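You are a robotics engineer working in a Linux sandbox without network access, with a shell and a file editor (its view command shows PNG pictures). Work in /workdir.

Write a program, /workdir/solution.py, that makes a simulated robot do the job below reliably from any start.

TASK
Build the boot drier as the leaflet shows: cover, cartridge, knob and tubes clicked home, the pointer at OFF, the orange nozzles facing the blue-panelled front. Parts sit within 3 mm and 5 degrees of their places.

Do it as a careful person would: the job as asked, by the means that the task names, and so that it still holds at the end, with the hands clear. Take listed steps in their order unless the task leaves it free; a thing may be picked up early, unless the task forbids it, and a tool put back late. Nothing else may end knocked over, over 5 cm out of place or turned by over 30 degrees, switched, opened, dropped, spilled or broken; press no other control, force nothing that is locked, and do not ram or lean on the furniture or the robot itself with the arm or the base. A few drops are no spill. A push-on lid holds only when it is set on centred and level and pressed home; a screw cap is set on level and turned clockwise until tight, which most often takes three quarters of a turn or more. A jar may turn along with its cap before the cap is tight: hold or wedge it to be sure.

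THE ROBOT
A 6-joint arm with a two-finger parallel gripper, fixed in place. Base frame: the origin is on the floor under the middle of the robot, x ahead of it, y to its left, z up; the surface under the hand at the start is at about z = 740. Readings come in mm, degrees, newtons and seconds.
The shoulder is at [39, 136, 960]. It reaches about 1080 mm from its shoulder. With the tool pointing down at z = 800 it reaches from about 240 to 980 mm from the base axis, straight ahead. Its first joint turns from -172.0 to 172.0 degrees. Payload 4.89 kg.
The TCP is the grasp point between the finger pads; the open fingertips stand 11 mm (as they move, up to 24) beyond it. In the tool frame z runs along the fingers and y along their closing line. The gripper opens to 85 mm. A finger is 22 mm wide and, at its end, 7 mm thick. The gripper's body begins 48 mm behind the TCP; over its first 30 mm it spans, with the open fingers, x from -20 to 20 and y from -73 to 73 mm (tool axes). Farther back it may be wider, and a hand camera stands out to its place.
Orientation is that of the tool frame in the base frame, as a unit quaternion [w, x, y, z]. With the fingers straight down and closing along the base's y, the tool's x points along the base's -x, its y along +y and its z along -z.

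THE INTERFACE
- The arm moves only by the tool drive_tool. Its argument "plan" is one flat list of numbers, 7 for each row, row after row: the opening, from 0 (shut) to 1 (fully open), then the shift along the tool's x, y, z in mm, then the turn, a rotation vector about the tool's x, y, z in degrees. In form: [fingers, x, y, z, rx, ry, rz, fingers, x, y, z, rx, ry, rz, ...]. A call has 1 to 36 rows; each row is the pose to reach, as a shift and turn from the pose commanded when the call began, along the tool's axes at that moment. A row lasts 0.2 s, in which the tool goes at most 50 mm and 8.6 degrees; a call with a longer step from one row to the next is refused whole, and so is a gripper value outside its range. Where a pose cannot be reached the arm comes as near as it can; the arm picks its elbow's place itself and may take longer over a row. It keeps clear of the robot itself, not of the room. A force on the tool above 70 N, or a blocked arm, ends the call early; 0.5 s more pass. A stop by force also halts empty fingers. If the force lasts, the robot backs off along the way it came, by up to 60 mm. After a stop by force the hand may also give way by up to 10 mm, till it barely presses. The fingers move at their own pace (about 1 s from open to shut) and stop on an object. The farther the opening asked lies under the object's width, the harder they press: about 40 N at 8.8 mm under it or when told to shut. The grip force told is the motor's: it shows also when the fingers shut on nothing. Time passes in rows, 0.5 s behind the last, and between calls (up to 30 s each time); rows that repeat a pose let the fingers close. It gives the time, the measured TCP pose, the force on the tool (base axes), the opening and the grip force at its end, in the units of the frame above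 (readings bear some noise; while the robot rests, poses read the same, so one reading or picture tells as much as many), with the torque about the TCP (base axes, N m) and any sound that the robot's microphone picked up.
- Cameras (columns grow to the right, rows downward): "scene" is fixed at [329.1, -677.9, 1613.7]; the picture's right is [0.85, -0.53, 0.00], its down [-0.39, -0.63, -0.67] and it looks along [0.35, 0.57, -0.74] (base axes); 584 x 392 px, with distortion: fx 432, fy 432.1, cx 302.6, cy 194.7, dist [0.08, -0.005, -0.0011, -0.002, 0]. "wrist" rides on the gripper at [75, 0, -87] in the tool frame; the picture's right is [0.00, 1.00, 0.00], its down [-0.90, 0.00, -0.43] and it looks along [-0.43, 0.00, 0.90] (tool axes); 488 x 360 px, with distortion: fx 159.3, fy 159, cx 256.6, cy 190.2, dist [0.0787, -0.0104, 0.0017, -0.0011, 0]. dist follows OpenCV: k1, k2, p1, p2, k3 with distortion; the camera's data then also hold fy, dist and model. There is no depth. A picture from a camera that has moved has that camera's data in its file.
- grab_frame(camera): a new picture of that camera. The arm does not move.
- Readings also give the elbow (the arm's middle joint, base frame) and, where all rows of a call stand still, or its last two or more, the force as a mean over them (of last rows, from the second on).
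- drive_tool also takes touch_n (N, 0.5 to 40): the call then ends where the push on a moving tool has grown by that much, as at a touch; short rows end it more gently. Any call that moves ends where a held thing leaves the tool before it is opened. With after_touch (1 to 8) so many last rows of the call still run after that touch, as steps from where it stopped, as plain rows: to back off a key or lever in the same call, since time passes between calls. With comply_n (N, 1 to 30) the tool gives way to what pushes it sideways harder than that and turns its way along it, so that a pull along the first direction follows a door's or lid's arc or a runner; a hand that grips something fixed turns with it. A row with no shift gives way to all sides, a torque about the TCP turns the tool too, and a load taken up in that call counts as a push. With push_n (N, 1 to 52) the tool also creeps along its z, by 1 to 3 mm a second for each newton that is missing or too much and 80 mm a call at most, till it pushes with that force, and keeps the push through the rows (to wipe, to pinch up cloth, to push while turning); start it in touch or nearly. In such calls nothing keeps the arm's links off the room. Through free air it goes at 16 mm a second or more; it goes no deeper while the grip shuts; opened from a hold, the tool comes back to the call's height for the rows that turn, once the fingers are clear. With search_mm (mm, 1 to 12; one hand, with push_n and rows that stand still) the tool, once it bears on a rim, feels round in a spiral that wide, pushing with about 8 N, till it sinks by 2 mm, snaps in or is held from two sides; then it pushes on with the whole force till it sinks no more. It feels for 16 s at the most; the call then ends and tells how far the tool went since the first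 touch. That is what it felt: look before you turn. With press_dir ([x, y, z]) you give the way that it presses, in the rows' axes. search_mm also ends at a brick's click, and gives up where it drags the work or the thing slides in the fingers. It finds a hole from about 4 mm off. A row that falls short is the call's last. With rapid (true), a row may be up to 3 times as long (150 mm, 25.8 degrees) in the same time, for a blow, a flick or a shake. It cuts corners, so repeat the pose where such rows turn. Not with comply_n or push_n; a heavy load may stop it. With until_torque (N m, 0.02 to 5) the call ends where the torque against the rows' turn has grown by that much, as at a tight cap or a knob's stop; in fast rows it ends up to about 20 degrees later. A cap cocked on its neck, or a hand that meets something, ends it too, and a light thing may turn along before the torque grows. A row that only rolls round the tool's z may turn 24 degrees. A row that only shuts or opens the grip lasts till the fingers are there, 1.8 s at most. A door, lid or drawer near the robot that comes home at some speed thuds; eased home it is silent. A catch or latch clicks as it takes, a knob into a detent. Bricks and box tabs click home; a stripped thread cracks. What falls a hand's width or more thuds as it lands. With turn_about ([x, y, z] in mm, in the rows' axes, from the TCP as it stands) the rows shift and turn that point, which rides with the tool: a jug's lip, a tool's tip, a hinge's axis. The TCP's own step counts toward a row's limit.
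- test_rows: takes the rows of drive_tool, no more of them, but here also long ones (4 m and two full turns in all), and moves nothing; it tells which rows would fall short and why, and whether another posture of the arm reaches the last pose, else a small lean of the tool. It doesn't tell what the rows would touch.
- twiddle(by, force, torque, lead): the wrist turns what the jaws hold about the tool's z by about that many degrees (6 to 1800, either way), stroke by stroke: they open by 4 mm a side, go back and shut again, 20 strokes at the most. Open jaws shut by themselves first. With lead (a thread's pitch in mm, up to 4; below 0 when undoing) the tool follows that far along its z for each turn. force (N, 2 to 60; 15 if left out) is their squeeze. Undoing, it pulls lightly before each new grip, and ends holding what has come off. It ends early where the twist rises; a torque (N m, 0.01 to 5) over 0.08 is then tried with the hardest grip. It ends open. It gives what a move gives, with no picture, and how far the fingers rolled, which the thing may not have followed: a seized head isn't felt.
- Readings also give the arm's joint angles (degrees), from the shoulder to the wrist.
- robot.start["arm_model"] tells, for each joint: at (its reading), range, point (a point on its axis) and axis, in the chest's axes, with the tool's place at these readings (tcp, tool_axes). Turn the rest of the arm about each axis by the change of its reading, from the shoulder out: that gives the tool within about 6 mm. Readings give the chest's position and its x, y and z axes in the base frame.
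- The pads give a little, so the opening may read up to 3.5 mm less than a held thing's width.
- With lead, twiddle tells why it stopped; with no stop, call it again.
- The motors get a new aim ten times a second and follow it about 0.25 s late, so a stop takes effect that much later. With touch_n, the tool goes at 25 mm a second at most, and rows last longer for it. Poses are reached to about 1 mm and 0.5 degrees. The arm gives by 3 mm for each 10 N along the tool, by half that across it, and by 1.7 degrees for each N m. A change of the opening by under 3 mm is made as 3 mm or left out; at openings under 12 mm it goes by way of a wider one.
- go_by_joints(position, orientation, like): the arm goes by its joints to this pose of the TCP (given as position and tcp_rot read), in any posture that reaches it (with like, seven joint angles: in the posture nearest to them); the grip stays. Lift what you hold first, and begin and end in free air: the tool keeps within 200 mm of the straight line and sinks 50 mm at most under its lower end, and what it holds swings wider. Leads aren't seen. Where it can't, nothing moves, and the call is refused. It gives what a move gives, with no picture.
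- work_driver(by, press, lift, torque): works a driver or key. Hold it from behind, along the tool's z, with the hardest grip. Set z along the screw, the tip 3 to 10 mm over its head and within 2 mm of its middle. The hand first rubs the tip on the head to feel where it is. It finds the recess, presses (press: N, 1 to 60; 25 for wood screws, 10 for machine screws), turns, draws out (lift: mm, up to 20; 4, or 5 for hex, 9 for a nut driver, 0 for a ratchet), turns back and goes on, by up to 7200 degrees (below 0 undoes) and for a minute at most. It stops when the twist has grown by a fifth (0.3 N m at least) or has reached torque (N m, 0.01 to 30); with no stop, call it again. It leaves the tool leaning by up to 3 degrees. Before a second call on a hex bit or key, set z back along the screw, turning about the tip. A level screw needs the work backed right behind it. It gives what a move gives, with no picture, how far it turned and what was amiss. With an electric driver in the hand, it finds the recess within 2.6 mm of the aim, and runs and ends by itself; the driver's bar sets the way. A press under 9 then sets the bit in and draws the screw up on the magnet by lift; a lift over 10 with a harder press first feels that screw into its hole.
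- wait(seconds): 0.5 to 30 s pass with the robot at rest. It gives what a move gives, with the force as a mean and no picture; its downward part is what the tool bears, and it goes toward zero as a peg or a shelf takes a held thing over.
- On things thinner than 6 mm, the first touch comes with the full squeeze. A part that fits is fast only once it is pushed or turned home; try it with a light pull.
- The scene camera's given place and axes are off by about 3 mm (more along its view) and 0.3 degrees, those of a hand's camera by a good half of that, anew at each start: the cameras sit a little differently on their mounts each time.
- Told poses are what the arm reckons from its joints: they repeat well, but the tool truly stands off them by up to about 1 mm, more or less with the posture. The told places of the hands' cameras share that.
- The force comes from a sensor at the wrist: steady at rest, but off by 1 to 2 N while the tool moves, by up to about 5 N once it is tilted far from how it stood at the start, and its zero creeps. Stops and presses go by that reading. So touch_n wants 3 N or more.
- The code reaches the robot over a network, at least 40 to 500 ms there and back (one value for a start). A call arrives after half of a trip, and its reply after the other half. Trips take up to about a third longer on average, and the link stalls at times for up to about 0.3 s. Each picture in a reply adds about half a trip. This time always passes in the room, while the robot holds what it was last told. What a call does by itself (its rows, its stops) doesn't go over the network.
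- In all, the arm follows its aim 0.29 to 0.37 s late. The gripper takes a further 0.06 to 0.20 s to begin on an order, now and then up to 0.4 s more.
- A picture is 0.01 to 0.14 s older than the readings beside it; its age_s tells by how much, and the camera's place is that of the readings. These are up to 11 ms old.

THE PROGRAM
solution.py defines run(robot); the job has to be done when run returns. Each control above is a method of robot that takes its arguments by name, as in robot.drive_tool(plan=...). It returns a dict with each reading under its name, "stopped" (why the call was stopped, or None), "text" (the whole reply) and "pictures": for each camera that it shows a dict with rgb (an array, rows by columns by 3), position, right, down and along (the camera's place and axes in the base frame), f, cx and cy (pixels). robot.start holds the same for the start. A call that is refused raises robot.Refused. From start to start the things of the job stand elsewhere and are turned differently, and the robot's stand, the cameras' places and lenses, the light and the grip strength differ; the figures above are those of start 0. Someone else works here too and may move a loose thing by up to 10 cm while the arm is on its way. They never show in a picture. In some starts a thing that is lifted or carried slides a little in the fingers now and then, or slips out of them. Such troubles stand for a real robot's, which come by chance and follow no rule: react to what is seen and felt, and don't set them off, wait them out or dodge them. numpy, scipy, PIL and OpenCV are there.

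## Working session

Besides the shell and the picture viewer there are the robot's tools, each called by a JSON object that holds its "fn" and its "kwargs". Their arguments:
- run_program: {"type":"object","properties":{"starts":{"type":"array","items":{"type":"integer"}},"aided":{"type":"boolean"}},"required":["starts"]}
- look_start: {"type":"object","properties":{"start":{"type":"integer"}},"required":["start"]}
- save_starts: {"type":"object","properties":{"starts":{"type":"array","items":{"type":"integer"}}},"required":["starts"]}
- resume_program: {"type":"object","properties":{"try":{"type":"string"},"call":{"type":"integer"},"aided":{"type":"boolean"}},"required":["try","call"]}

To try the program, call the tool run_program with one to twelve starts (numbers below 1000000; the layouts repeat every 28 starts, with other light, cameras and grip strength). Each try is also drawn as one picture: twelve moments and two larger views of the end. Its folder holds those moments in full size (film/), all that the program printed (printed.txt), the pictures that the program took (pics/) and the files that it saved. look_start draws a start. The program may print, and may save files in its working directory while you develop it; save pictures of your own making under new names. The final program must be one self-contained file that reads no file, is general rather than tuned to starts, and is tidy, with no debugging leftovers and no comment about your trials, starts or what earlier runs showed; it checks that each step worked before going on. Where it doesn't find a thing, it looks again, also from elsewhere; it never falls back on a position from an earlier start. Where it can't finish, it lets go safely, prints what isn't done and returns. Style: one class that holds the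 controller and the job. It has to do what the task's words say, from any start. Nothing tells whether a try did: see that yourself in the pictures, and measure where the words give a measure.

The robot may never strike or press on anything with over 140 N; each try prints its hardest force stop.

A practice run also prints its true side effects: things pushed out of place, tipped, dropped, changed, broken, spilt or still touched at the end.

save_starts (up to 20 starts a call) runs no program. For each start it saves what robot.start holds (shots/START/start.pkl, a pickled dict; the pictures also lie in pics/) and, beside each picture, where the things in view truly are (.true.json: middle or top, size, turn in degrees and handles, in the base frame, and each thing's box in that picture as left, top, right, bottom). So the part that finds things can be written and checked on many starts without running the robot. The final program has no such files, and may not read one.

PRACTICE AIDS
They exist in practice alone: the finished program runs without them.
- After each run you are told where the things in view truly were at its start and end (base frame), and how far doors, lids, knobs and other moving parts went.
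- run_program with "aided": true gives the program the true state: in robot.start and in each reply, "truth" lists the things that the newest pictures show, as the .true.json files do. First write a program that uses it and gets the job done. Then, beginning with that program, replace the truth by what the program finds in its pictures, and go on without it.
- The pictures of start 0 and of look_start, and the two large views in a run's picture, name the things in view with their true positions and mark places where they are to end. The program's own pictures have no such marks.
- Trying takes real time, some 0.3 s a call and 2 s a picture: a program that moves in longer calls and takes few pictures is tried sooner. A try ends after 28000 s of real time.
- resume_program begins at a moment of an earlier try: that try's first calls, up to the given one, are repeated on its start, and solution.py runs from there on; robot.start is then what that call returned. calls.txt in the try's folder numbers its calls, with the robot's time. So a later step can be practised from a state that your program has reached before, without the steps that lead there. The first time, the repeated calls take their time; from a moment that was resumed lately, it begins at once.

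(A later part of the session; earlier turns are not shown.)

View /workdir/runs/040_start128/film.png

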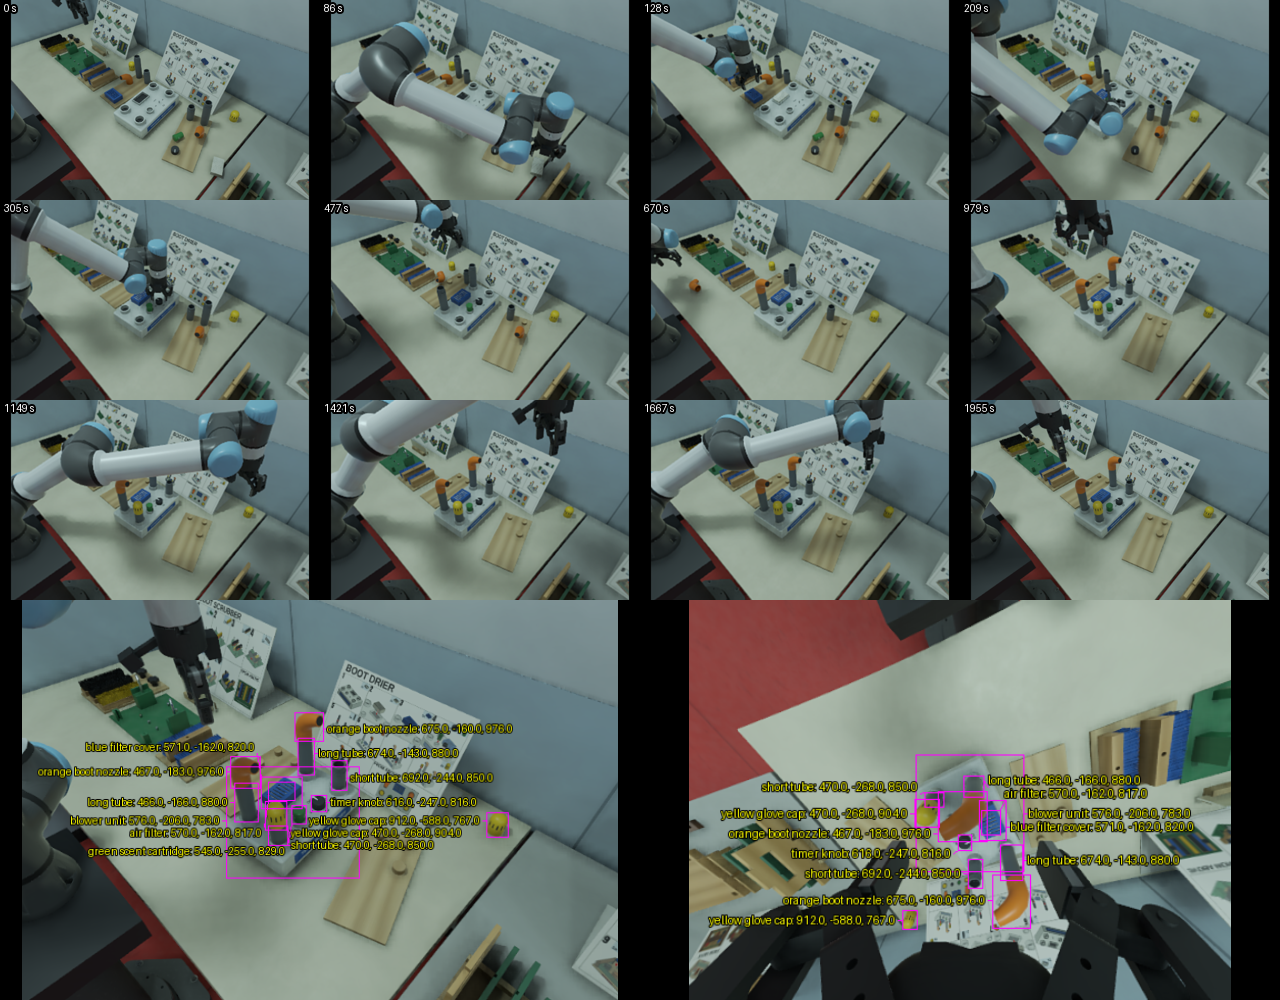

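```bash
cd /workdir && cat src/4_job.py
```

```text
# ---------------------------------------------------------------- the job

GUARD = 10.0          # N: the touch that ends a move towards things
PRESSES = 34, 43, 52  # N: a part that clicks is pressed no harder than it needs
HOVER = 22.0          # height of a carried part over its place while both are looked at
HOPELESS = 70.0       # effort beyond which a pose is not tried
SURE = 0.4            # least score of a fit that is believed
CERTAIN = 0.65        # least score of a fit that overrules what was seen at its place before
ATTEMPTS = 16         # per step of the leaflet


def loose_part(kind, pose, views, fallen=False):
    """A part that is still to be fitted; one that may have fallen is vague until it has been seen from close by."""
    return Record(kind=kind, pose=pose, views=views, fallen=fallen, vague=fallen)


class BootDrier:
    """Moves the arm, keeps track of the things on the table and puts the drier together.

    A RuntimeError stands for a setback, as does a refused call or a picture that leaves nothing to work on:
    the step is then taken up again from a new look.
    """

    def __init__(self, robot):
        self.robot = robot
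        self.setbacks = (RuntimeError, robot.Refused, ValueError)
        self.opening = OPEN                     # as asked of the fingers
        self.white = np.ones(3)                 # the table's colour in the hand camera
        self.mount = np.eye(4)                  # that camera's true pose, from its told one

        self.table = 740.0
        self.unit = None
        self.bearing = 0.0                      # of the working area, from the robot
        self.first_views, self.first_places = [], []
        self.fixtures = []                      # solids that stay: leaflet, pegs, wall and robot
        self.clutter = cKDTree([SHOULDER])      # points on other people's things
        self.boards = cKDTree([SHOULDER[:2]])
        self.spots = np.zeros((0, 3))           # bare table: x, y and the room round it

        self.done, self.todo = [], list(STEPS)
        self.loose = []                         # parts that are known and not yet fixed
        self.held = None
        self.seated = None                      # the loose part that stands in its seat
        self.attempt, self.presses, self.clicked = 0, 0, False

        self.last_seen = None                   # where a lost part was
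        self.ghosts = []                        # solids that may be there
        self.decoys = []                        # places where a part was looked for in vain
        self.mishaps = []                       # tool poses that went wrong in this step
        self.wary = False
        self.take(robot.start)

    # ------------------------------------------------------------ moving

    def take(self, reply):
        """Notes a reply's readings, and whether a click was heard."""
        self.tool = shift(reply["position"])
        self.tool[:3, :3] = Rotation.from_quat(np.roll(reply["tcp_rot"], -1)).as_matrix()
        self.width, self.force = reply["width"], np.array(reply["wrist_force"], float)
        self.clicked |= any(sound in str(reply.get("heard")) for sound in ("snap", "click"))
        return reply

    def drive(self, poses, **stops):
        """Sends the tool through the poses; tells why it was stopped on the way, if it was."""
        poses = np.array([*poses, poses[-1]])
        while len(poses):
            rows = inverse(self.tool) @ poses[:16]
            plan = np.c_[np.full(len(rows), self.opening / OPEN), rows[:, :3, 3], rotation_of(rows)]
            reply = self.take(self.robot.drive_tool(plan=plan.ravel().tolist(), **stops))
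            stopped = reply["stopped"] or next((key for key in reply if key.startswith("out of reach")), None)
            emptied = bool(stopped) and "left the tool" in stopped
            if emptied:
                self.take(self.robot.wait(seconds=1.0))
            if self.held and self.width < self.held.width - 10:
                name, self.last_seen, self.held = self.held.kind.name, (self.tool @ self.held.in_hand)[:3, 3], None
                raise RuntimeError(f"the {name} slipped out of the fingers")
            if stopped and not emptied:
                return stopped
            poses = poses[np.linalg.norm(poses[:16, :3, 3] - self.tool[:3, 3], axis=1).argmin() if emptied else 16:]
        return None

    def follow(self, poses, guard=0.0):
        """A move that has to get through; after a bump the hand backs off, and feels its way until the step is done."""
        path = np.array([self.tool, *poses])
        guard = guard or 2 * GUARD * self.wary
        stopped = self.drive(poses, touch_n=guard) if guard else self.drive(poses)
        if stopped:
            self.wary = True
            self.mishaps.append(poses[-1])
            away = np.linalg.norm((path - self.tool)[:, :3, 3], axis=1)
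            behind = max(np.flatnonzero(away[:away.argmin()] > 20), default=0)
            self.drive(straight(self.tool, path[behind], 5), touch_n=2 * GUARD)
            raise RuntimeError(f"a move was cut short ({stopped})")

    def go(self, goal, step, guard=0.0):
        self.follow(straight(self.tool, goal, step), guard)

    def set_fingers(self, opening):
        self.opening = min(opening, OPEN)
        self.drive([self.tool] * 2)

    def lower(self, distance):
        """Goes down slowly, at most this far, until something is touched."""
        self.drive(straight(self.tool, shift(0, 0, -distance) @ self.tool, 2.5), touch_n=6)

    def push(self, *forces, **options):
        """Presses straight down with each force in turn until it clicks, then takes the strain out of the arm."""
        before = self.force
        for force in forces:
            self.drive([self.tool] * 5, push_n=force, press_dir=(-self.tool[2, :3]).tolist(), **options)
            if self.clicked:
                break
        load = (self.force - before) @ self.tool[:3, :3]
        self.drive([self.tool @ shift(load * (0.19, 0.19, 0.39))])

    def travel(self, goal, opening=None):
        """Rises, swings over and sinks to the goal, by the lowest way that has room to spare."""
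        if opening is not None:
            self.opening = min(opening, OPEN)
        width = self.held.width if self.held else max(self.opening, self.width)
        far = np.linalg.norm((goal - self.tool)[:2, 3]) > 90
        tallest = max([0] + [step.pose[2, 3] + step.kind.height for step in self.done if not self.held])
        ways = []
        for rise in (0, 30, 60, 100, 140, 190, 250):
            level = max(self.tool[2, 3], goal[2, 3]) + rise
            for slant, (out, back) in enumerate(((Z, Z), (-self.tool[:3, 2], -goal[:3, 2]))):
                top, over = raised(self.tool, level, out), raised(goal, level, back)
                legs = [straight(self.tool, top, 30), swinging(top, over), straight(over, goal, 20)]
                cost = self.crowding(np.vstack([legs[0], legs[2]]), width, loaded=True).sum()
                cost += self.crowding(legs[1], width, loaded=True, spare=15.0, floor=max(160, tallest) * far).sum()
                ways.append((cost + 0.03 * rise + 0.2 * slant, top, over, legs))
        _, top, over, legs = min(ways, key=lambda way: way[0])
        guards = [2 * GUARD * (self.crowding(leg, width, loaded=True).max() > 15) for leg in legs]
        if len(legs[0]) > 1:
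            self.go(top, 30, guards[0])
        self.follow(swinging(self.tool, over), guards[1])
        if np.linalg.norm((goal - self.tool)[:3, 3]) > 2:
            self.go(goal, 20, GUARD)

    # ------------------------------------------------------------ room to move

    def floors(self):
        """The heights at which a part can lie: on the table, on a board and on the unit's deck."""
        return self.table + np.array([0, BOARD, DECK])

    def part_solids(self, skip=None):
        things = [(step.kind, self.unit @ step.pose) for step in self.done]
        things += [(part.kind, part.pose) for part in self.loose if part is not skip]
        return [solid for kind, pose in things for solid in placed(kind.solids, pose)]

    def all_solids(self, skip=None):
        unit = placed(UNIT_SOLIDS, self.unit) if self.unit is not None else []
        return unit + self.fixtures + self.ghosts + self.part_solids(skip)

    def gaps(self, points, skip=None):
        """How far each point is from the nearest thing on the table."""
        low, high = points.reshape(-1, 3).min(0), points.reshape(-1, 3).max(0)
        near = [s for s in self.all_solids(skip)
                if np.linalg.norm(s.pose[:3, 3] - np.clip(s.pose[:3, 3], low, high)) < np.linalg.norm(s.half) + 150]
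        gaps = np.minimum(distance_to(near, points), self.clutter.query(points, distance_upper_bound=150)[0])
        over = points[..., 2] - self.table - BOARD
        low = over < 60
        gaps[low] = np.minimum(gaps[low], np.maximum(over[low], self.boards.query(points[low, :2])[0] - 6))
        return gaps

    def crowding(self, tools, opening, skip=None, loaded=False, spare=0.0, floor=0.0):
        """For each tool pose, a cost that soars as the hand, arm or load nears a thing or a joint its end."""
        joints = joints_for(tools)
        margin = joint_margin(joints)
        cost, ok = np.full(len(tools), 1e3), margin > 0
        if ok.any():
            balls = hand_balls(opening)
            if loaded and self.held:
                core = carry(self.held.in_hand, self.held.kind.core)
                balls = np.vstack([balls, np.c_[core, np.full(len(core), 6.0)]])
            centres = np.einsum("nij,bj->nbi", tools[ok, :3, :3], balls[:, :3]) + tools[ok, None, :3, 3]
            centres = np.concatenate([centres, arm_points(joints[ok])], axis=1)
            floors = self.table + np.r_[np.full(len(balls), floor), np.zeros(len(ARM_RADII))]
            gap = np.minimum(self.gaps(centres, skip), centres[..., 2] - floors)
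            gap = np.maximum(gap - np.r_[balls[:, 3], ARM_RADII] - spare, -12)
            pads, rest = gap[:, :PAD_BALLS].min(1), gap[:, PAD_BALLS:].min(1)
            cost[ok] = np.minimum(30 * np.exp(-pads / 1.2) + 3 * np.exp(-pads / 6) + 50 * np.exp(-rest / 5)
                                  + 8 * np.exp(-margin[ok] / 5), 500)
        return cost

    def effort(self, tools, width, skip=None, floor=0.0):
        """How awkward it is to come to each of these tool poses, hold there and leave again."""
        lean = np.degrees(np.arccos(np.clip(-tools[:, 2, 2], -1, 1)))
        cost = 0.1 * lean + (lean / 25) ** 2 + np.where(lean < 62, 0, 1e3)
        cost += 0.2 * np.abs(joints_for(tools)[:, 5] - joints_for(self.tool)[0, 5])
        for mishap in self.mishaps:
            near = np.linalg.norm((tools - mishap)[:, :2, 3], axis=1) < 100
            cost += 15 * (near & (np.linalg.norm(rotation_of(inverse(mishap) @ tools), axis=1) < 22))
        worst = np.zeros(len(tools))
        for play, up, back in ((PLAY, 0, 0), (0, 0, 0), (0, 45, 0), (PLAY, 0, 75), (PLAY, 0, 35), (0, 20, 0)):
            live = cost + worst < HOPELESS
            if live.any():
                poses = shift(0, 0, up) @ tools[live] @ shift(0, 0, -back)
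                worst[live] = np.maximum(worst[live], self.crowding(poses, width + play, skip, floor=floor))
        return cost + worst

    def grip_efforts(self, part, pose):
        """The effort of each of a part's grips (rows) in each of its symmetries (columns) at a pose."""
        kind = part.kind
        tools = pose @ kind.symmetries @ np.array([grip.pose for grip in kind.grips])[:, None]
        widths = np.array([grip.width for grip in kind.grips])
        efforts, floor = np.zeros(tools.shape[:2]), min(foot(kind, pose) - self.table, BOARD)
        for width in set(widths):
            rows = widths == width
            efforts[rows] = self.effort(tools[rows].reshape(-1, 4, 4), width, part, floor).reshape(rows.sum(), -1)
        return efforts

    def stopovers(self, part, near):
        """Poses in which a part may be put down on bare table, as steps in the unit's frame; upright comes first.

        A part that is tilted in some other way may also be put down as it is, to settle there.
        """
        if not len(self.spots):
            return []
        places = self.spots[:, :2]
        room = np.minimum(self.spots[:, 2], self.gaps(np.c_[places, np.full(len(places), self.table + 30)], part))
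        merit = (np.minimum(room, 130) - 0.12 * np.abs(np.hypot(*places.T) - 560)
                 - 0.04 * np.linalg.norm(places - near[:2], axis=1))
        for mishap in self.mishaps:
            merit -= 40 * (np.linalg.norm(places - mishap[:2, 3], axis=1) < 120)
        spot = inverse(self.unit) @ shift(places[merit.argmax()], 0)
        rests = [rest for rest in part.kind.rests if rest[2, 2] > -0.5]
        if all(angle_between(rest[2, :3], part.pose[2, :3]) > 10 for rest in rests):
            rests.append(turn(rotation_of(part.pose)))
        return [Record(kind=part.kind, depth=0, slide=0, pose=spot @ resting(part.kind, rest, yaw, self.table))
                for rest in rests for yaw in rest_yaws(part.kind, rest)[::3]]

    def hemmed_in(self):
        """A loose part that the long tubes and nozzles would put out of easy reach, and a nearer place for it."""
        tall = [solid for step in STEPS if step.kind in (LONG_TUBE, NOZZLE)
                for solid in placed(step.kind.solids, self.unit @ step.pose)]
        for part in [part for part in self.loose if part.kind in (SHORT_TUBE, CAP) and len(self.spots)]:
            now, self.ghosts = self.grip_efforts(part, part.pose).min(), tall
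            later, self.ghosts = self.grip_efforts(part, part.pose).min(), []
            if now < HOPELESS and later > max(now + 10, 25):
                return part, self.stopovers(part, part.pose[:3, 3])[0]
        return None

    def choose_grip(self, part, step):
        """The easiest grip, if there is one, and where to take the part: to its place, or aside for a better grip."""
        kind = part.kind
        own = np.array([grip.cost + np.random.uniform(0, 3 * self.attempt) for grip in kind.grips])
        taking = self.grip_efforts(part, part.pose)
        placing = 1.5 * self.grip_efforts(part, self.unit @ step.pose @ shift(0, 0, step.slide + 1)).min(1)
        targets, costs = [step], [own + taking.min(1) + placing]
        stops = self.stopovers(part, part.pose[:3, 3]) if costs[0].min() > 45 else []
        if stops:
            there = np.array([own + self.grip_efforts(part, self.unit @ stop.pose).min(1) for stop in stops])
            onward = (there + placing).min(1)
            onward = np.minimum(onward, ((there[:, None] + there).min(2) + onward + 25).min(1))
            targets, costs = targets + stops, costs + list(taking.min(1) + there + onward[:, None] + 25)
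        target, index = np.unravel_index(np.argmin(costs), np.shape(costs))
        if taking[index].min() > HOPELESS or np.min(costs) > 4 * HOPELESS:
            return None
        grip = kind.grips[index]
< truncated lines 263-508 >
...       self.clicked, self.presses = False, 0
        centre, self.last_seen = self.last_seen, None
        if centre is not None and step.kind is FILTER:
            self.trace_filter(step, centre)
        elif centre is not None:
            self.recover(self.look_round(centre), step, centre, 260)
        if self.missing(step.kind) > 0:
            views = self.sweep(self.bearing + np.random.uniform(-12, 12))
            self.recover(views, step, self.unit[:3, 3], 640)
        if self.missing(step.kind) > 0:
            centre = carry(self.unit, turn(Z * (90 + 137 * self.attempt))[:3, 0] * 190)
            self.recover(self.look_round(centre), step, centre, 260)
        parts = [part for part in self.loose if part.kind is step.kind]
        if not parts:
            raise RuntimeError(f"no {step.kind.name} is to be seen")
        part = min(parts, key=lambda part: np.linalg.norm((part.pose - self.unit @ step.pose)[:3, 3]))
        for _ in range(2):
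            if part.vague:
                self.study(part)
        return part

    # ------------------------------------------------------------ handling

    def misfit(self, pose, step):
        """How far a part at a pose is from its place: sideways, upwards, in tilt and in turn."""
        local = inverse(self.unit @ step.pose) @ pose
        folds = len(step.kind.symmetries)
        offset = carry(local, Z * step.depth) - Z * step.depth
        return Record(aside=np.hypot(*offset[:2]), above=offset[2], tilt=angle_between(local[:3, 2], Z),
                      twist=wrap(heading(local[:, 0]) * folds) / folds if folds <= 2 else 0.0)

    def stands_in(self, part, step):
        off = self.misfit(part.pose, step)
        return off.aside < 3.5 and off.above < step.depth - 2 and off.tilt < 8

    @staticmethod
    def standoff(part, tool):
        """How far the hand has to draw back from a part for the fingers to be clear of it."""
        return max(70.0, 45 - carry(inverse(tool) @ part.pose, part.kind.points)[:, 2].min())

    def drag_clear(self, part):
        """Drags a fallen part to where it has more room, with the fingertips on its top; it is then looked for anew.

        A round part that lies on its side would roll out from under them, so it is dragged lengthways.
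        """
        solids, core = placed(part.kind.solids, part.pose), carry(part.pose, part.kind.core)
        middle = min((solid.pose[:3, 3] for solid in solids), key=lambda centre: np.linalg.norm(centre - core.mean(0)))
        line = middle + np.outer(np.arange(0, 150, 2), Z)
        tools = shift(line[np.argmax(distance_to(solids, line) > 0)]) @ tips_down(0)
        core[:, 2] = foot(part.kind, part.pose) + 25
        if len(part.kind.symmetries) > 2 and abs(part.pose[2, 2]) < 0.3:
            length, bearings = 110, heading(part.pose[:3, 2]) + np.array([-5, 0, 5, 175, 180, 185])
        else:
            length, bearings = 60, ALL_ROUND
        ways = np.array([length * turn(Z * a)[:3, 0] for a in bearings])
        room = sum(np.minimum(self.gaps(core + share * ways[:, None], part), 40).mean(1) for share in (0.4, 1))
        way = ways[np.argmax(room - 0.02 * np.linalg.norm(middle + ways - self.unit[:3, 3], axis=1)
                             + np.random.uniform(0, 0.5 * self.attempt, len(ways)))]
        efforts = np.max([self.effort(shift(share * way) @ tools, 0, part) for share in (0, 0.5, 1)], axis=0)
        self.lose(part)
        if part.fallen and efforts.min() < HOPELESS:
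            self.travel(shift(0, 0, 25) @ tools[efforts.argmin()], 0)
            self.lower(33)
            self.drive([self.tool] * 3 + list(straight(self.tool, shift(way) @ self.tool, 3)), push_n=10,
                       press_dir=(-self.tool[2, :3]).tolist())
            self.go(shift(0, 0, 50) @ self.tool, 10)

    def grasp(self, part, step):
        """Takes hold of a part, after a last look from just over it."""
        for _ in range(3):
            plan = self.choose_grip(part, step)
            if not plan:
                self.drag_clear(part)
                raise RuntimeError(f"there was no room to take the {part.kind.name}")
            grip, width, target = plan
            planned = part.pose @ grip
            self.travel(planned @ shift(0, 0, -self.standoff(part, planned)), width + PLAY)
            if part is self.seated:
                self.check_seat(step)
            else:
                self.inspect(part, self.look())
            change = inverse(planned) @ part.pose @ grip
            if np.linalg.norm(change[:3, 3]) < 8 and np.linalg.norm(rotation_of(change)) < 10:
                break
        else:
            self.lose(part)
            raise RuntimeError(f"the {part.kind.name} is hard to make out")
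        self.lose(part)
        goal = part.pose @ grip
        self.go(goal @ shift(0, 0, -40), 20, GUARD)
        if self.drive(straight(self.tool, goal, 5), touch_n=GUARD):
            self.drive([self.tool @ shift(0, 0, -2)])
        short = (inverse(self.tool) @ goal)[:3, 3]
        if np.linalg.norm(short) < 7:
            self.set_fingers(0)
        if not width - 5 < self.width < width + 3.5:
            self.mishaps.append(goal)
            self.set_fingers(width + PLAY)
            self.go(self.tool @ shift(0, 0, -70), 15)
            raise RuntimeError(f"the fingers did not close on the {part.kind.name}")
        part.in_hand, part.width = shift(short * (1, 0, 1)) @ inverse(grip), self.width
        part.target, part.tries = target, 0
        self.forget(part)
        self.held = part

    def lift(self, part, step):
        self.grasp(part, step)
        self.go(shift(0, 0, 30) @ self.tool, 8)

    def placing(self, step):
        """The effort of setting the part in the hand in a place, in each of its symmetries."""
        part = self.held
        return self.effort(self.unit @ step.pose @ shift(0, 0, step.slide + 1) @ part.kind.symmetries
                           @ inverse(part.in_hand), part.width)

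    def give_up_target(self):
        """Aims the part in the hand at bare table instead, to be taken afresh from there."""
        part = self.held
        part.pose, part.fallen = self.tool @ part.in_hand, True
        stops = self.stopovers(part, self.tool[:3, 3]) or [part.target]
        part.target = min(stops, key=lambda stop: self.placing(stop).min())

    def deliver(self):
        """Takes the part in the hand to its target, lines it up by sight, lowers it in and lets go."""
        part = self.held
        part.tries += 1
        if part.tries > 1:
            self.track_held(self.look())
        if part.tries > 2:
            self.give_up_target()
        step = part.target
        spin = part.kind.symmetries[self.placing(step).argmin()]

        def tool_for(height):
            return shift(0, 0, step.depth + height) @ self.unit @ step.pose @ spin @ inverse(part.in_hand)

        def off():
            return self.misfit(self.tool @ part.in_hand, step)

        self.travel(tool_for(HOVER))
        for _ in range(3):
            view = self.look()
            self.track_held(view)
            if step.depth:
                self.track_unit(view)
            if off().aside < 3 and off().tilt < 2.5 and abs(off().twist) < 3 or not step.depth:
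                break
            self.go(tool_for(HOVER), 5, GUARD)
        self.go(tool_for(6), 5, GUARD)
        for _ in range(2):
            if off().aside > 0.5 and step.depth:
                self.go(tool_for(5), 5)
        self.clicked, self.presses = False, 0
        self.lower(step.depth + 12)
        if step.depth:
            self.plug_in(part, step, off)
        self.let_go(bool(step.depth))
        if not step.depth:
            part.vague = part.fallen
            self.inspect(part, self.look())

    def plug_in(self, part, step, off):
        """Feels the part into its seat and pushes it as far as the grip allows."""
        entered = max(step.depth - 3.5, step.slide + 2)
        for on_rim in (off().above > entered, True):
            if on_rim:
                self.push(10, search_mm=4 + min(self.attempt, 3))
            if not self.clicked and (part.kind.clicks or off().above > step.slide + 2):
                self.push(28 if part.kind.clicks else 14, comply_n=4)
            if self.clicked or off().above < max(step.depth / 2, step.slide + 2):
                return
        if off().above > entered:
            self.go(shift(0, 0, HOVER) @ self.tool, 8)
            raise RuntimeError(f"the {part.kind.name} did not find its seat")

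    def let_go(self, seated):
        """Releases the part, in its seat or on the table, and draws the hand back."""
        part, self.held = self.held, None
        part.pose, part.views = self.tool @ part.in_hand, []
        self.loose.append(part)
        self.seated = part if seated else None
        self.set_fingers(part.width + PLAY)
        self.go(self.tool @ shift(0, 0, -self.standoff(part, self.tool)), 15)

    def press(self, step):
        """Presses the seated part home with the fingertips on its top, and feels how high it stands then."""
        kind = step.kind
        choices = self.unit @ step.pose @ kind.presses
        tool = choices[self.effort(choices, kind.press_width, self.seated).argmin()]
        above = self.misfit(self.seated.pose, step).above
        height = max(above, 0) + 14
        self.travel(shift(0, 0, height) @ tool, kind.press_width)
        self.lower(height + 5)
        self.push(*(PRESSES if kind.clicks else [15]), comply_n=4)
        self.presses += 1
        felt = (self.tool - tool)[2, 3]
        self.seated.pose = shift(0, 0, max(felt, 0) - above) @ self.seated.pose
        self.go(self.tool @ shift(0, 0, -45 + min(felt, 0)), 15)
        self.set_fingers(60)
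        if felt < -6:
            self.disbelieve(self.seated)

    def straighten(self, step):
        """Turns the seated part about its axis until it faces the right way."""
        part = self.seated
        self.grasp(part, step)
        axis = self.unit @ step.pose
        twist = self.misfit(part.pose, step).twist
        self.drive([axis @ turn(-Z * twist * share) @ inverse(axis) @ self.tool
                    for share in np.linspace(0, 1, int(abs(twist) / 2) + 2)[1:]])
        self.let_go(True)

    def check_seat(self, step):
        """Looks whether the seated part stands in its seat, how it is turned and, unless that was felt, how high."""
        part, view = self.seated, self.look()
        self.track_unit(view)
        off = self.misfit(part.pose, step)
        felt = self.clicked or self.presses or off.above < 2
        heights = [0] if self.clicked else [max(off.above, 0)] if felt else [0, max(off.above, 4)]
        seen = self.fit_in_seat([view] + part.views, step, [(h, off.twist) for h in heights], 0.1 if felt else 3.0)
        if seen.score > SURE:
            part.pose = seen.pose
        if not self.clicked and not (seen.score > SURE and self.stands_in(part, step)):
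            self.lose(part)
            raise RuntimeError(f"the {step.kind.name} does not stand in its seat")
        part.views = []

    def carry_out(self, step):
        """Works on one step of the leaflet, from whatever state the last attempt left; tells whether it is done."""
        if not self.held and not self.seated:
            part = self.find(step)
            if self.stands_in(part, step):
                self.seated = part
            else:
                early = self.hemmed_in() if step is FIRST_TALL_STEP and self.attempt < 6 else None
                self.lift(*early or (part, step))
        elif self.seated and self.presses > 3:
            self.lift(self.seated, step)
        presses_due = 2 if step.kind.clicks else 0 if self.held else 1
        if self.held:
            self.deliver()
        elif self.seated:
            top = carry(self.unit @ step.pose, Z * step.kind.height)
            self.travel(self.roomy(hand_down(top + Z * 60, heading(top))), OPEN)
        for tries in range(5 * bool(self.seated)):
            self.check_seat(step)
            off = self.misfit(self.seated.pose, step)
            if abs(off.twist) > min(2.5 + 0.5 * tries, 4.0) and len(step.kind.symmetries) == 1:
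                self.straighten(step)
            elif not self.clicked and (off.above > 2 or self.presses < presses_due):
                self.press(step)
            else:
                self.forget(self.seated)
                return True
        return False

    def work_through(self):
        """Does the open steps in their order, each until it is seen to be done."""
        while self.todo:
            step = self.todo[0]
            for self.attempt in range(ATTEMPTS):
                try:
                    if self.carry_out(step):
                        self.done.append(self.todo.pop(0))
                        self.mishaps, self.decoys, self.wary = [], [], False
                        break
                except self.setbacks as setback:
                    print(f"{step.kind.name}: {setback}")
            else:
                raise RuntimeError(f"the {step.kind.name} could not be fitted")

    def review(self):
        """Looks the drier over; the knob, a nozzle or a cap that is out of place goes back on the list."""
        views = self.look_round(self.unit[:3, 3], 330)
        self.find_unit_again(views)
        for step in [step for step in STEPS if step.kind in (KNOB, NOZZLE, CAP)]:
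            self.done = [other for other in self.done if other is not step]
            seen = self.search_seat(views, step)
            off = self.misfit(seen.pose, step)
            turned = abs(off.twist) > (8 if step.kind is KNOB else 3.5)
            if seen.score > SURE and self.stands_in(seen, step) and off.above < 2.5 and not turned:
                self.done.append(step)
            else:
                self.todo.append(step)
                self.loose.append(loose_part(step.kind, seen.pose, []))

    def retire(self):
        """Puts down whatever is still in the hand and raises the hand clear."""
        for _ in range(5):
            try:
                if self.held:
                    self.give_up_target()
                    self.deliver()
                self.travel(turn(Z * heading(self.unit[:3, 3])) @ hand_down((450, 0, self.table + 400), 0), OPEN)
                return
            except self.setbacks as setback:
                print(f"Clearing the hand: {setback}")

    def run(self):
        try:
            self.survey()
            self.work_through()
            for _ in range(2):
                self.review()
                if not self.todo:
                    break
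                self.work_through()
        except self.setbacks as setback:
            print(f"Stopping: {setback}")
        if self.unit is not None:
            self.retire()
        left = [step.kind.name for step in self.todo]
        print(f"Not done: {', '.join(left)}" if left else "The boot drier is built.")


def run(robot):
    BootDrier(robot).run()
```

```bash
cd /workdir && cat src/3_arm.py; cat t62.py; sed -n 135,165p solution.py; sed -n 225,250p solution.py
```

```text
# ---------------------------------------------------------------- the arm

SHOULDER = np.array([60.0, 0.0, 960.0])
UPPER_ARM, FOREARM, SIDESTEP, WRIST, HAND = 425.0, 392.0, 134.0, 100.0, 242.0
DOWN = turn(Y * 180)
ARM_RADII = [52] * 4 + [50, 54, 58, 62, 75] + [82] * 12


def joints_for(tools):
    """Rows of swing, shoulder, elbow and the hand's pitch, lean and roll, in radians."""
    tools = np.reshape(tools, (-1, 4, 4))
    x, y, z = (tools[:, :3, 3] - HAND * tools[:, :3, 2] - SHOULDER).T
    swing = np.arctan2(y, x) - np.arcsin(SIDESTEP / np.maximum(np.hypot(x, y), SIDESTEP))
    m = Rotation.from_rotvec(-swing[:, None] * Z).as_matrix() @ tools[:, :3, :3] @ DOWN[:3, :3]
    pitch, roll = np.arctan2(m[:, 0, 2], m[:, 2, 2]), np.arctan2(m[:, 1, 0], m[:, 1, 1])
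    lean = -np.arcsin(np.clip(m[:, 1, 2], -1, 1))
    out, up = x * np.cos(swing) + y * np.sin(swing) - WRIST * np.cos(pitch), z + WRIST * np.sin(pitch)
    elbow = np.arccos(np.clip((out ** 2 + up ** 2 - UPPER_ARM ** 2 - FOREARM ** 2) / (2 * UPPER_ARM * FOREARM), -1, 1))
    shoulder = np.arctan2(out, up) - np.arctan2(FOREARM * np.sin(elbow), UPPER_ARM + FOREARM * np.cos(elbow))
    return np.c_[swing, shoulder, elbow, pitch, lean, roll]


def joint_margin(joints):
    """How far (degrees) the joints are from the ends of their ranges, and the upper arm from the robot's body."""
    degrees = np.degrees(joints)
    margin = np.minimum(degrees - (-109, -60, 12, -75, -65, -173), (109, 108, 158, 60, 65, 173) - degrees).min(1)
    return np.minimum(margin, np.maximum(30 - degrees[:, 0], degrees[:, 1] + 10))


def arm_points(joints):
    """The middle of the wrist, then the centres of balls that fill its first link, forearm, elbow and upper arm."""
    swing, shoulder, elbow, pitch = joints[:, :4].T
    ahead = np.c_[np.cos(swing), np.sin(swing), 0 * swing]
    left = np.cross(Z, ahead)

    def link(angle):
        return np.sin(angle)[:, None] * ahead + np.cos(angle)[:, None] * Z

    upper_arm, forearm, wrist = link(shoulder), link(shoulder + elbow), link(pitch + np.pi / 2)
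    bend = SHOULDER + UPPER_ARM * upper_arm
    end = bend + FOREARM * forearm
    points = [end + SIDESTEP * left + out * wrist for out in (WRIST, -15)] + [end + 65 * left, end - 5 * left]
    points += [end - back * forearm for back in (70, 150, 230, 310, FOREARM)]
    points += [bend + out * left - back * upper_arm for out in (70, 125, 180) for back in (0, 55, 110, 165)]
    return np.stack(points, axis=1)


def tools_at(joints):
    """The tool's pose for each row of joints."""
    tools = np.tile(np.eye(4), (len(joints), 1, 1))
    tools[:, :3, :3] = (Rotation.from_rotvec(joints[:, :1] * Z)
                        * Rotation.from_euler("YXZ", joints[:, 3:])).as_matrix() @ DOWN[:3, :3]
    tools[:, :3, 3] = arm_points(joints)[:, 0] + HAND * tools[:, :3, 2]
    return tools


def straight(start, goal, step):
    """Poses along the straight line from one pose to another, at most step apart."""
    way, twist = goal[:3, 3] - start[:3, 3], rotation_of(inverse(start) @ goal)
    count = int(max(np.linalg.norm(way) / step, np.linalg.norm(twist) / min(step, 6))) + 1
    return np.array([shift(way * k / count) @ start @ turn(twist * k / count) for k in range(1, count + 1)])


def swinging(start, goal):
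    """Poses from one pose to another as the joints turn evenly."""
    first, last = joints_for([start, goal])
    probe = tools_at(np.linspace(first, last, 21))
    steps = inverse(probe[:-1]) @ probe[1:]
    count = int(20 * max(np.linalg.norm(steps[:, :3, 3], axis=1).max() / 40,
                         np.linalg.norm(rotation_of(steps), axis=1).max() / 7)) + 1
    return tools_at(np.linspace(first, last, count + 1)[1:])


def raised(pose, level, way):
    """The pose drawn back along a way up to a level, and moved in or out as far as the arm's range demands."""
    pose = shift(way * (level - pose[2, 3]) / max(way[2], 0.5)) @ pose
    inward = (SHOULDER - pose[:3, 3]) * (1, 1, 0)
    choices = np.array([shift(inward * share / 100) @ pose for share in sorted(range(-50, 50), key=abs)])
    return choices[np.argmax(joint_margin(joints_for(choices)) > 1)]


def hand_down(position, yaw, lean=0.0):
    """A tool pose with the fingers down, or leaning about their closing line."""
    return shift(position) @ turn(Z * yaw) @ DOWN @ turn(Y * lean)
from sol import *; from dev import *
import glob
def rebuild(run,x,y,yaw):
    st=pickle.load(open('shots/0/start.pkl','rb')); b=BootDrier(Record(start=st,Refused=KeyError))
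    off=inverse(b.tool)@make_view(st['pictures']['wrist'],np.ones(3)).told
    F=sorted(glob.glob(f'runs/{run}/pics/*_wrist.png'))
    white=neutral_colour([make_view(pic(f),np.ones(3)).raw for f in F[1:9]])
    view=lambda i,w=OPEN: make_view(pic(F[i]),white,b.mount,make_view(pic(F[i]),white).told@inverse(off),w)
    V=[view(i) for i in range(1,12)]
    seen=fit(V,unit_features([]),shift(x,y,740)@turn(Z*yaw),Z*DECK,(5,5,3,.01,.01,3),reaches=(6,4,3,2,1.5,1.5),mount=np.eye(4))
    b.unit,b.table,b.mount=seen.pose,seen.pose[2,3],seen.mount; b.take_stock(V[:8],b.unit[:3,3],640,False); b.map_table(V[:8])
    return b,view
def report(b,views,kind,centre,radius,n=4):
    blockers = placed(UNIT_SOLIDS, b.unit) + b.part_solids() + b.fixtures
    G = resting_poses(views, kind, kind.rests[:2 if kind is CARTRIDGE else 1], b.table + BOARD / 2, centre, radius, 7)+tumbled_poses(views, kind, b.table, centre, radius, blockers, 10)
    print('guesses',[(round(float(s),2),carry(p,kind.middle).round().tolist()) for s,p in sorted(G,key=lambda g:-g[0])[:n]])
    for s in fitted_parts(views, kind, G, b.floors(), blockers)[:n]:
        core=carry(s.pose,kind.core); print('  ',carry(s.pose,kind.middle).round(),'score %.2f merit %.2f parts %.0f clutter %.0f'%(s.score,s.merit,np.median(distance_to(b.part_solids(),core)),np.median(b.clutter.query(core)[0])))
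if __name__=='__main__':
    b,view=rebuild('036_start115',644,-303,-90)
    c=[p for p in b.loose if p.kind is CARTRIDGE][0]; print(carry(c.pose,CARTRIDGE.middle).round())
    b.loose=[p for p in b.loose if p.kind not in (FILTER,COVER,CARTRIDGE)]; b.done,b.todo=STEPS[:2],STEPS[2:]
    report(b,[view(i) for i in (19,20,21)],CARTRIDGE,c.pose[:3,3],260)
    report(b,[view(i) for i in range(22,30)],CARTRIDGE,b.unit[:3,3],640)


# ---------------------------------------------------------------- the kit

ALL_ROUND = range(0, 360, 15)
LEANS = [0, 180] + [side * a for a in (10, 20, 30, 38, 45, 52, 60, 75, 90, 105, 120, 135, 150, 165) for side in (1, -1)]


def outline(pieces, colour):
    """The edge of a thing of this colour that is made of these convex pieces."""
    return Record(hulls=[np.vstack(p) for p in pieces], window=False, colour=colour, sign=0, facing=None, sunk=-1.0)


def mark(hulls, sign, facing=Z):
    """The edge of a dark (sign 1) or bright (sign -1) patch that faces one way, seen through all of the hulls."""
    return Record(hulls=hulls, window=True, colour=None, sign=sign, facing=facing, sunk=-1.0)


def grips(centres, width, reaches, spins=(0,), flat=np.eye(4), worth=0.0, leans=LEANS):
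    """Grips that close along y through the centres and come from any side round that line."""
    return [Record(pose=shift(centre) @ flat @ turn(Z * spin) @ turn(Y * (180 + lean))
                   @ shift(0, 0, reach - fingertip(width)),
                   width=width, cost=worth + 1.5 * i + 0.5 * (reaches[0] - reach))
            for i, centre in enumerate(centres) for reach in reaches for spin in spins for lean in leans]


def end_grips(length, reach, leans=(0,)):
    """Grips from end to end of a round part, for when it lies with its side against something."""
    return grips([Z * length / 2], length, (reach,), (0, 180), turn(X * 90), worth=15.0, leans=leans)


                   turn(X * 90), worth=4.0)
    if length < OPEN - 10:
        holds += grips(ends[:2], length, reaches, (90, 270), worth=3.0)
    return holds


FILTER = shape("filter", "white", [[oblong(71.6, 43.6, 0), oblong(71.2, 43.2, 22)]], [block(72, 44, 0, 22)],
               box_grips(72, 44, 22, 14, (8, 4)), BOX_RESTS, 2,
               [mark([oblong(71, 43, 22)], 0), mark([oblong(71, 43, 0)], 0, -Z)])
COVER = shape("cover", "blue", [[oblong(86, 58, 0), oblong(86, 58, 28)]], [block(86, 58, 0, 28)],
              box_grips(86, 58, 28, 18, (10,)), BOX_RESTS, 2,
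              [mark([oblong(3.5, 38, 28, x)], 1) for x in (-30, 0, 30)], clicks=True)
CARTRIDGE = shape("cartridge", "green", [[ring(14, 0), ring(14, 34)], [ring(16, 34), ring(16, 44), ring(14, 46)]],
                  [drum(14, 0, 34), drum(16, 34, 46)],
                  grips([Z * 40], 32, (16, 8)) + grips([Z * 14], 28, (10, 6), worth=5.0) + end_grips(46, 9),
                  ([0, 0, 0], [0, 87, 0], [0, 180, 0]), 24, clicks=True)
KNOB = shape("knob", "dark", [[ring(17.8, 0), ring(17.8, 18.8)]], [drum(18, 0, 20)],
             grips([Z * 11], 36, (7, 2), ALL_ROUND) + end_grips(21, 10, ALL_ROUND), ROUND_RESTS, 1,
             [mark([oblong(3.3, 15.5, 21.1, 0, 9.75)], -1)], clicks=True, top=20.0)
CAP = shape("cap", "yellow", [[ring(20.4, 0), ring(20.4, 39.6), ring(18.2, 47), ring(13.5, 53), ring(9, 55)]],
            [drum(20.5, 0, 44), drum(15, 44, 55)], grips([Z * 29, Z * 12], 41, (11,)) + end_grips(55, 14),
            ROUND_RESTS, 24)
LONG_TUBE = tube_shape("long tube", 148)
SHORT_TUBE = tube_shape("short tube", 88)
NOZZLE = nozzle_shape()
```

```bash
cd /workdir && sed -n 260,510p src/4_job.py
```

```text
        if taking[index].min() > HOPELESS or np.min(costs) > 4 * HOPELESS:
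            return None
        grip = kind.grips[index]
        return kind.symmetries[taking[index].argmin()] @ grip.pose, grip.width, targets[target]

    # ------------------------------------------------------------ looking

    def look(self):
        picture = self.robot.grab_frame(camera="wrist")["pictures"]["wrist"]
        return make_view(picture, self.white, self.mount, self.tool, np.clip(self.width, 0, OPEN))

    def roomy(self, pose):
        """The pose, moved up or aside as far as it takes to leave the hand plenty of room."""
        aside = (0, -50, 50, -100, 100)
        offsets = [(x, y, z) for z in (0, 25, 50, 100, 150, 220, 320) for x in aside for y in aside]
        choices = np.array([raised(shift(x, y, 0) @ pose, pose[2, 3] + z, Z) for x, y, z in offsets])
        costs = self.crowding(choices, OPEN, loaded=True, spare=20.0) + np.linalg.norm(offsets, axis=1) / 25
        for mishap in self.mishaps:
            costs += 8 * (np.linalg.norm((choices - mishap)[:, :3, 3], axis=1) < 45)
        return choices[costs.argmin()]

    def look_from(self, poses):
        """A view from each of the poses, or from as near to it as there is room."""
        views = []
        for pose in poses:
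            self.travel(self.roomy(pose), None if self.held else OPEN)
            views.append(self.look())
        return views

    def sweep(self, bearing):
        """Views of the whole working area round a bearing, from a near and a far arc."""
        stations = [(480, 410, 0, a) for a in (33, 11, -11, -33)] + [(720, 380, -12, a) for a in (-33, -11, 11, 33)]
        return self.look_from([turn(Z * (bearing + a)) @ hand_down((radius, 0, self.table + height), 0, lean)
                               for radius, height, lean, a in stations])

    def look_round(self, centre, height=250, stations=((-50, -110, 20), (20, 0, 0), (-50, 110, -20))):
        """Views of a centre from stations (outwards, to the left, yaw); near the robot the hand leans inwards."""
        frame = shift(*centre[:2], self.table) @ turn(Z * heading(centre))
        lean = np.interp(np.hypot(*centre[:2]), (260, 400), (25, -8))
        return self.look_from([frame @ hand_down((x, y, height), yaw, lean) for x, y, yaw in stations])

    def calibrate(self, views, pose):
        """Fits the unit and the camera's place on the hand together, with the help of close views from three sides."""
        self.unit = pose
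        above = shift(*pose[:2, 3], self.table + DECK) @ turn(Z * heading(pose[:3, 3]))
        close = self.look_from([above @ hand_down((0, 0, 0), yaw, lean) @ shift(-20, 0, -140)
                                for yaw, lean in ((60, -15), (-30, 0), (-120, 15))])
        return fit(views + close, unit_features([]), pose, Z * DECK, (5, 5, 3, 0.01, 0.01, 3),
                   reaches=(6, 4, 3, 2, 1.5, 1.5), mount=np.eye(4))

    def survey(self):
        """Finds the unit, calibrates the hand's camera on it, and finds the parts and all that is in the way."""
        scene = self.robot.start["pictures"]["scene"]
        seen = find_unit([make_view(scene, neutral_colour([scene["rgb"]]))], [], self.table, (450, 0), 650)
        for elsewhere in (0, -45, 45, 0):
            self.bearing = heading(seen.pose[:3, 3]) if seen.score > SURE else elsewhere
            views = self.sweep(self.bearing)
            self.white = neutral_colour([view.raw for view in views])
            for view in views:
                view.white = self.white
            seen = find_unit(views, [], self.table, turn(Z * self.bearing)[:2, 0] * 600, 500)
            if seen.score > 0.7 * SURE:
                seen = self.calibrate(views, seen.pose)
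                if seen.score > SURE and abs(heading(seen.pose[:3, 3]) - self.bearing) < 12:
                    break
        else:
            raise RuntimeError("the blower unit is not to be seen")
        self.unit, self.mount, self.table, self.first_views = seen.pose, seen.mount, seen.pose[2, 3], views
        self.take_stock(views, self.unit[:3, 3], 640, False)
        self.first_places = [carry(part.pose, part.kind.middle) for part in self.loose]
        self.map_table(views)

    def missing(self, kind):
        """How many parts of a kind are still needed and not known."""
        return sum(step.kind is kind for step in self.todo) - sum(part.kind is kind for part in self.loose)

    def take_stock(self, views, centre, radius, fallen):
        """Looks for the parts that are still needed and not known; fallen ones may lie any way up, also on the unit."""
        for kind in (LONG_TUBE, SHORT_TUBE, NOZZLE, CAP, COVER, CARTRIDGE, KNOB, FILTER):
            if self.missing(kind) <= 0:
                continue
            blockers = placed(UNIT_SOLIDS, self.unit) + self.part_solids() + self.fixtures
            rests = kind.rests[:2 if kind is CARTRIDGE else 1]
            guesses = resting_poses(views, kind, rests, self.table + BOARD / 2, centre, radius, 7)
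            if fallen:
                guesses += tumbled_poses(views, kind, self.table, centre, radius, blockers, 10)
            found = fitted_parts(views, kind, guesses, self.floors(), blockers)
            for seen in sorted(found, key=lambda f: -f.merit * 0.8 ** self.doubts(carry(f.pose, kind.middle))):
                core = carry(seen.pose, kind.core)
                apart = np.median(distance_to(self.part_solids(), core)) > 3
                least = SURE if np.median(self.clutter.query(core)[0]) > 13 else CERTAIN
                if self.missing(kind) > 0 and apart and seen.score > least and seen.merit > 0.27:
                    self.loose.append(loose_part(kind, seen.pose, views, fallen))

    def map_table(self, views):
        """Notes the leaflet, the boards with their pegs, other people's things, and where the table is bare."""
        points = surface_points(views, self.table)
        points = points[distance_to(self.all_solids(), points) > 22]
        points = points[cKDTree(points).query(points, 12)[0][:, -1] < 20]
        self.fixtures = find_leaflet(points[np.linalg.norm(points - self.unit[:3, 3], axis=1) < 620], self.table)
        points = points[distance_to(self.fixtures, points) > 15]
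        self.fixtures += placed([drum(130, 0, 1050)], shift(SHOULDER[0], 0, 0))
        self.fixtures += [solid for part in self.loose if part.kind in (LONG_TUBE, SHORT_TUBE, NOZZLE)
                          for solid in placed([drum(14, 0, 16)], part.pose)]
        self.clutter = cKDTree(np.vstack([points, SHOULDER]))
        step, cells = 5.0, 280
        corner = self.unit[:2, 3] - step * cells / 2
        wood = votes(views, "wood", corner, step, cells, self.table + BOARD) > 0.6
        wood = ndimage.binary_closing(ndimage.binary_opening(wood, iterations=2), iterations=8)
        self.boards = cKDTree(np.vstack([corner + step * np.argwhere(wood.T), SHOULDER[:2]]))
        bare = ndimage.binary_closing(votes(views, "pale", corner, step, cells, self.table) > 0.5) & ~wood
        self.fixtures += find_wall(corner + step * np.argwhere(bare.T), self.table)
        room = step * ndimage.distance_transform_edt(bare).T[::4, ::4]
        self.spots = np.c_[corner + 4 * step * np.argwhere(room > 50), room[room > 50]]

    def track_unit(self, view):
        """Corrects the unit's pose by a view of it; looks for it where it is not found there."""
        blockers = self.part_solids()
        if self.held:
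            blockers += placed(self.held.kind.solids, self.tool @ self.held.in_hand)
        features = unit_features(self.done, self.todo[:bool(self.seated)])
        seen = fit([view], features, self.unit, Z * DECK, (2, 2, 0.4, 0.03, 0.03, 0.7), self.unit, blockers=blockers)
        if seen.score < SURE:
            self.go(shift(0, 0, 40) @ self.tool, 10, GUARD)
            self.find_unit_again(self.look_round(self.unit[:3, 3]))
            raise RuntimeError("the blower unit was not where it had been")
        self.move_unit(seen.pose)

    def find_unit_again(self, views):
        """Looks for the unit round its last place."""
        seen = find_unit(views, self.done, self.table, self.unit[:3, 3], 170, self.part_solids())
        if seen.score > SURE:
            self.move_unit(seen.pose)

    def move_unit(self, pose):
        if self.seated:
            self.seated.pose = pose @ inverse(self.unit) @ self.seated.pose
        self.unit = pose

    def track_held(self, view):
        """Corrects how the part sits in the fingers; it may have slid or swung between the pads.

        After a setback, or where the fingers have closed further, it may hang by its very end.
        """
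        part = self.held
        pivot = inverse(part.in_hand)[:3, 3]
        end = carry(self.tool @ part.in_hand, part.kind.points)[:, 2].max() - self.tool[2, 3] + fingertip(part.width)
        slid = part.tries > 1 or self.width < part.width - 1.7

        def trial(doubt, sag=0, side=0, swing=0, play=0.25):
            pose = shift(0, 0, -sag) @ self.tool @ shift(side, 0, 0) @ turn(Y * swing) @ part.in_hand
            seen = fit_part([view], part.kind, pose, pivot, (1.8, 1, 1.2, 0.25, play, 1.5), axes=self.tool)
            return seen.score - doubt, seen

        trials = [trial(0), trial(0.02, side=3), trial(0.02, side=-3)] + [trial(0.07, sag) for sag in (4, 8, 12)]
        trials += [trial(0.05 + sag / 400, sag) for sag in (16, 20, 24, 28, 32) if slid and sag < end - 4]
        trials += [trial(0.16, sag, 0, swing, 3) for sag in (0, 6) for swing in (-14, -7, 0, 7, 14)]
        seen = max(trials, key=lambda t: t[0])[1]
        if seen.score > 0.3:
            part.in_hand = inverse(self.tool) @ seen.pose

    def inspect(self, part, view):
        """Corrects a loose part's pose by a close view; forgets the part where the view does not show it."""
        kind, blockers = part.kind, self.part_solids(part) + placed(UNIT_SOLIDS, self.unit)
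        pose = refit_part([view] + part.views, kind, part.pose, self.floors(), blockers).pose
        seen = fit_part([view], kind, pose, kind.middle, (2, 2, 0.2, 0.1, 0.1, 3), reaches=(4, 3, 2, 1.5),
                        blockers=blockers)
        self.confirm(part, seen, [view] + part.views[:8], SURE)

    def study(self, part):
        """Makes out from close by how a part lies that has fallen or been moved."""
        kind, middle = part.kind, carry(part.pose, part.kind.middle)
        views = self.look_round(middle, foot(kind, part.pose) - self.table + 130,
                                ((35, -100, 0), (-70, 0, 0), (35, 100, 0), (25, 0, 0)))
        seen = tumbled_fit(views, kind, part.pose, self.floors(), self.all_solids(part))
        self.confirm(part, seen, views, SURE if kind is FILTER else 0.8 * SURE)
        part.vague = seen.score < 0.6 and np.linalg.norm(carry(part.pose, kind.middle) - middle) > 25

    def confirm(self, part, seen, views, least):
        """Takes over a loose part's new pose, or gives the part up for lost if it fits too badly."""
        if seen.score < least:
            self.disbelieve(part)
        part.pose = face_pleats(views, seen.pose) if part.kind is FILTER and part.fallen else seen.pose
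        part.views = views
        if seen.score > CERTAIN:
            points = self.clutter.data
            self.clutter = cKDTree(points[distance_to(placed(part.kind.solids, part.pose), points) > 4])
            self.decoys = []

    def fit_in_seat(self, views, step, guesses, play=3.0):
        """The best fit of a part that stands in its seat, from guesses of its height and turn there."""
        blockers = self.part_solids(self.seated) + placed(UNIT_SOLIDS[:1], self.unit)
        kind = Record(**{**vars(step.kind), "features": seated_features(step)})
        return max((fit_part(views, kind, self.unit @ step.pose @ shift(0, 0, height) @ turn(Z * twist), kind.middle,
                             (0.5, 0.5, play, 0.7, 0.7, 6), blockers=blockers)
                    for height, twist in guesses), key=lambda f: f.score)

    def search_seat(self, views, step):
        """The best fit of a part in a step's seat, home or not, and turned in any way."""
        turns = ALL_ROUND if step.kind is NOZZLE else [0]
        return self.fit_in_seat(views, step, [(height, twist) for height in (0, 6) for twist in turns])

    def forget(self, part):
        self.loose = [other for other in self.loose if other is not part]
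        self.seated, self.last_seen, self.ghosts = None, None, []

    def lose(self, part):
        """Gives a part up for lost; the hand keeps clear of its last place until it has been looked for."""
        self.forget(part)
        self.last_seen, self.ghosts = carry(part.pose, part.kind.middle), placed(part.kind.solids, part.pose)

    def disbelieve(self, part):
        """Gives a part up for lost, and trusts its place less from now on."""
        self.lose(part)
        self.decoys.append(self.last_seen)
        raise RuntimeError(f"the {part.kind.name} is not where it seemed to be")

    def doubts(self, place):
        """How often a part was looked for at a place in vain."""
        return sum(np.linalg.norm(place - decoy) < 25 for decoy in self.decoys)

    def recover(self, views, step, centre, radius):
        """Looks for lost parts in new views: in the seat that is being worked on, and round a centre."""
        self.ghosts = []
        if np.linalg.norm((centre - self.unit[:3, 3])[:2]) < radius + 80:
            self.find_in_seat(views, step)
        self.take_stock(views, centre, radius, step.kind is not FILTER)

    def find_in_seat(self, views, step):
        """Notes a part that the views show in a step's seat."""
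        self.find_unit_again(views)
        seen = self.search_seat(views, step)
        if seen.score > 0.5 + 0.1 * self.doubts(carry(seen.pose, step.kind.middle)):
            self.loose.append(loose_part(step.kind, seen.pose, views))

    def trace_filter(self, step, centre):
        """A fallen filter is too like other pale things, so it is sought where the survey's views have changed."""
        views, self.ghosts = self.sweep(self.bearing), []
        self.find_in_seat(views, step)
        places = changed_places(views, self.first_views, self.unit) + [(0.35, np.r_[centre[:2], self.table + 11])]
        ranks = [share - 0.7 * self.doubts(place) - np.linalg.norm(place[:2] - centre[:2]) / 700
                 - 0.3 * any(np.linalg.norm(place[:2] - first[:2]) < 12 for first in self.first_places)
                 for share, place in places]
        if self.missing(FILTER) > 0 and max(ranks) > 0:
            self.loose.append(loose_part(FILTER, shift(places[np.argmax(ranks)][1] - FILTER.middle), [], True))

    def find(self, step):
        """The loose part for a step. A lost one is looked for where it was seen last, then everywhere."""
        self.clicked, self.presses = False, 0
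        centre, self.last_seen = self.last_seen, None
        if centre is not None and step.kind is FILTER:
```

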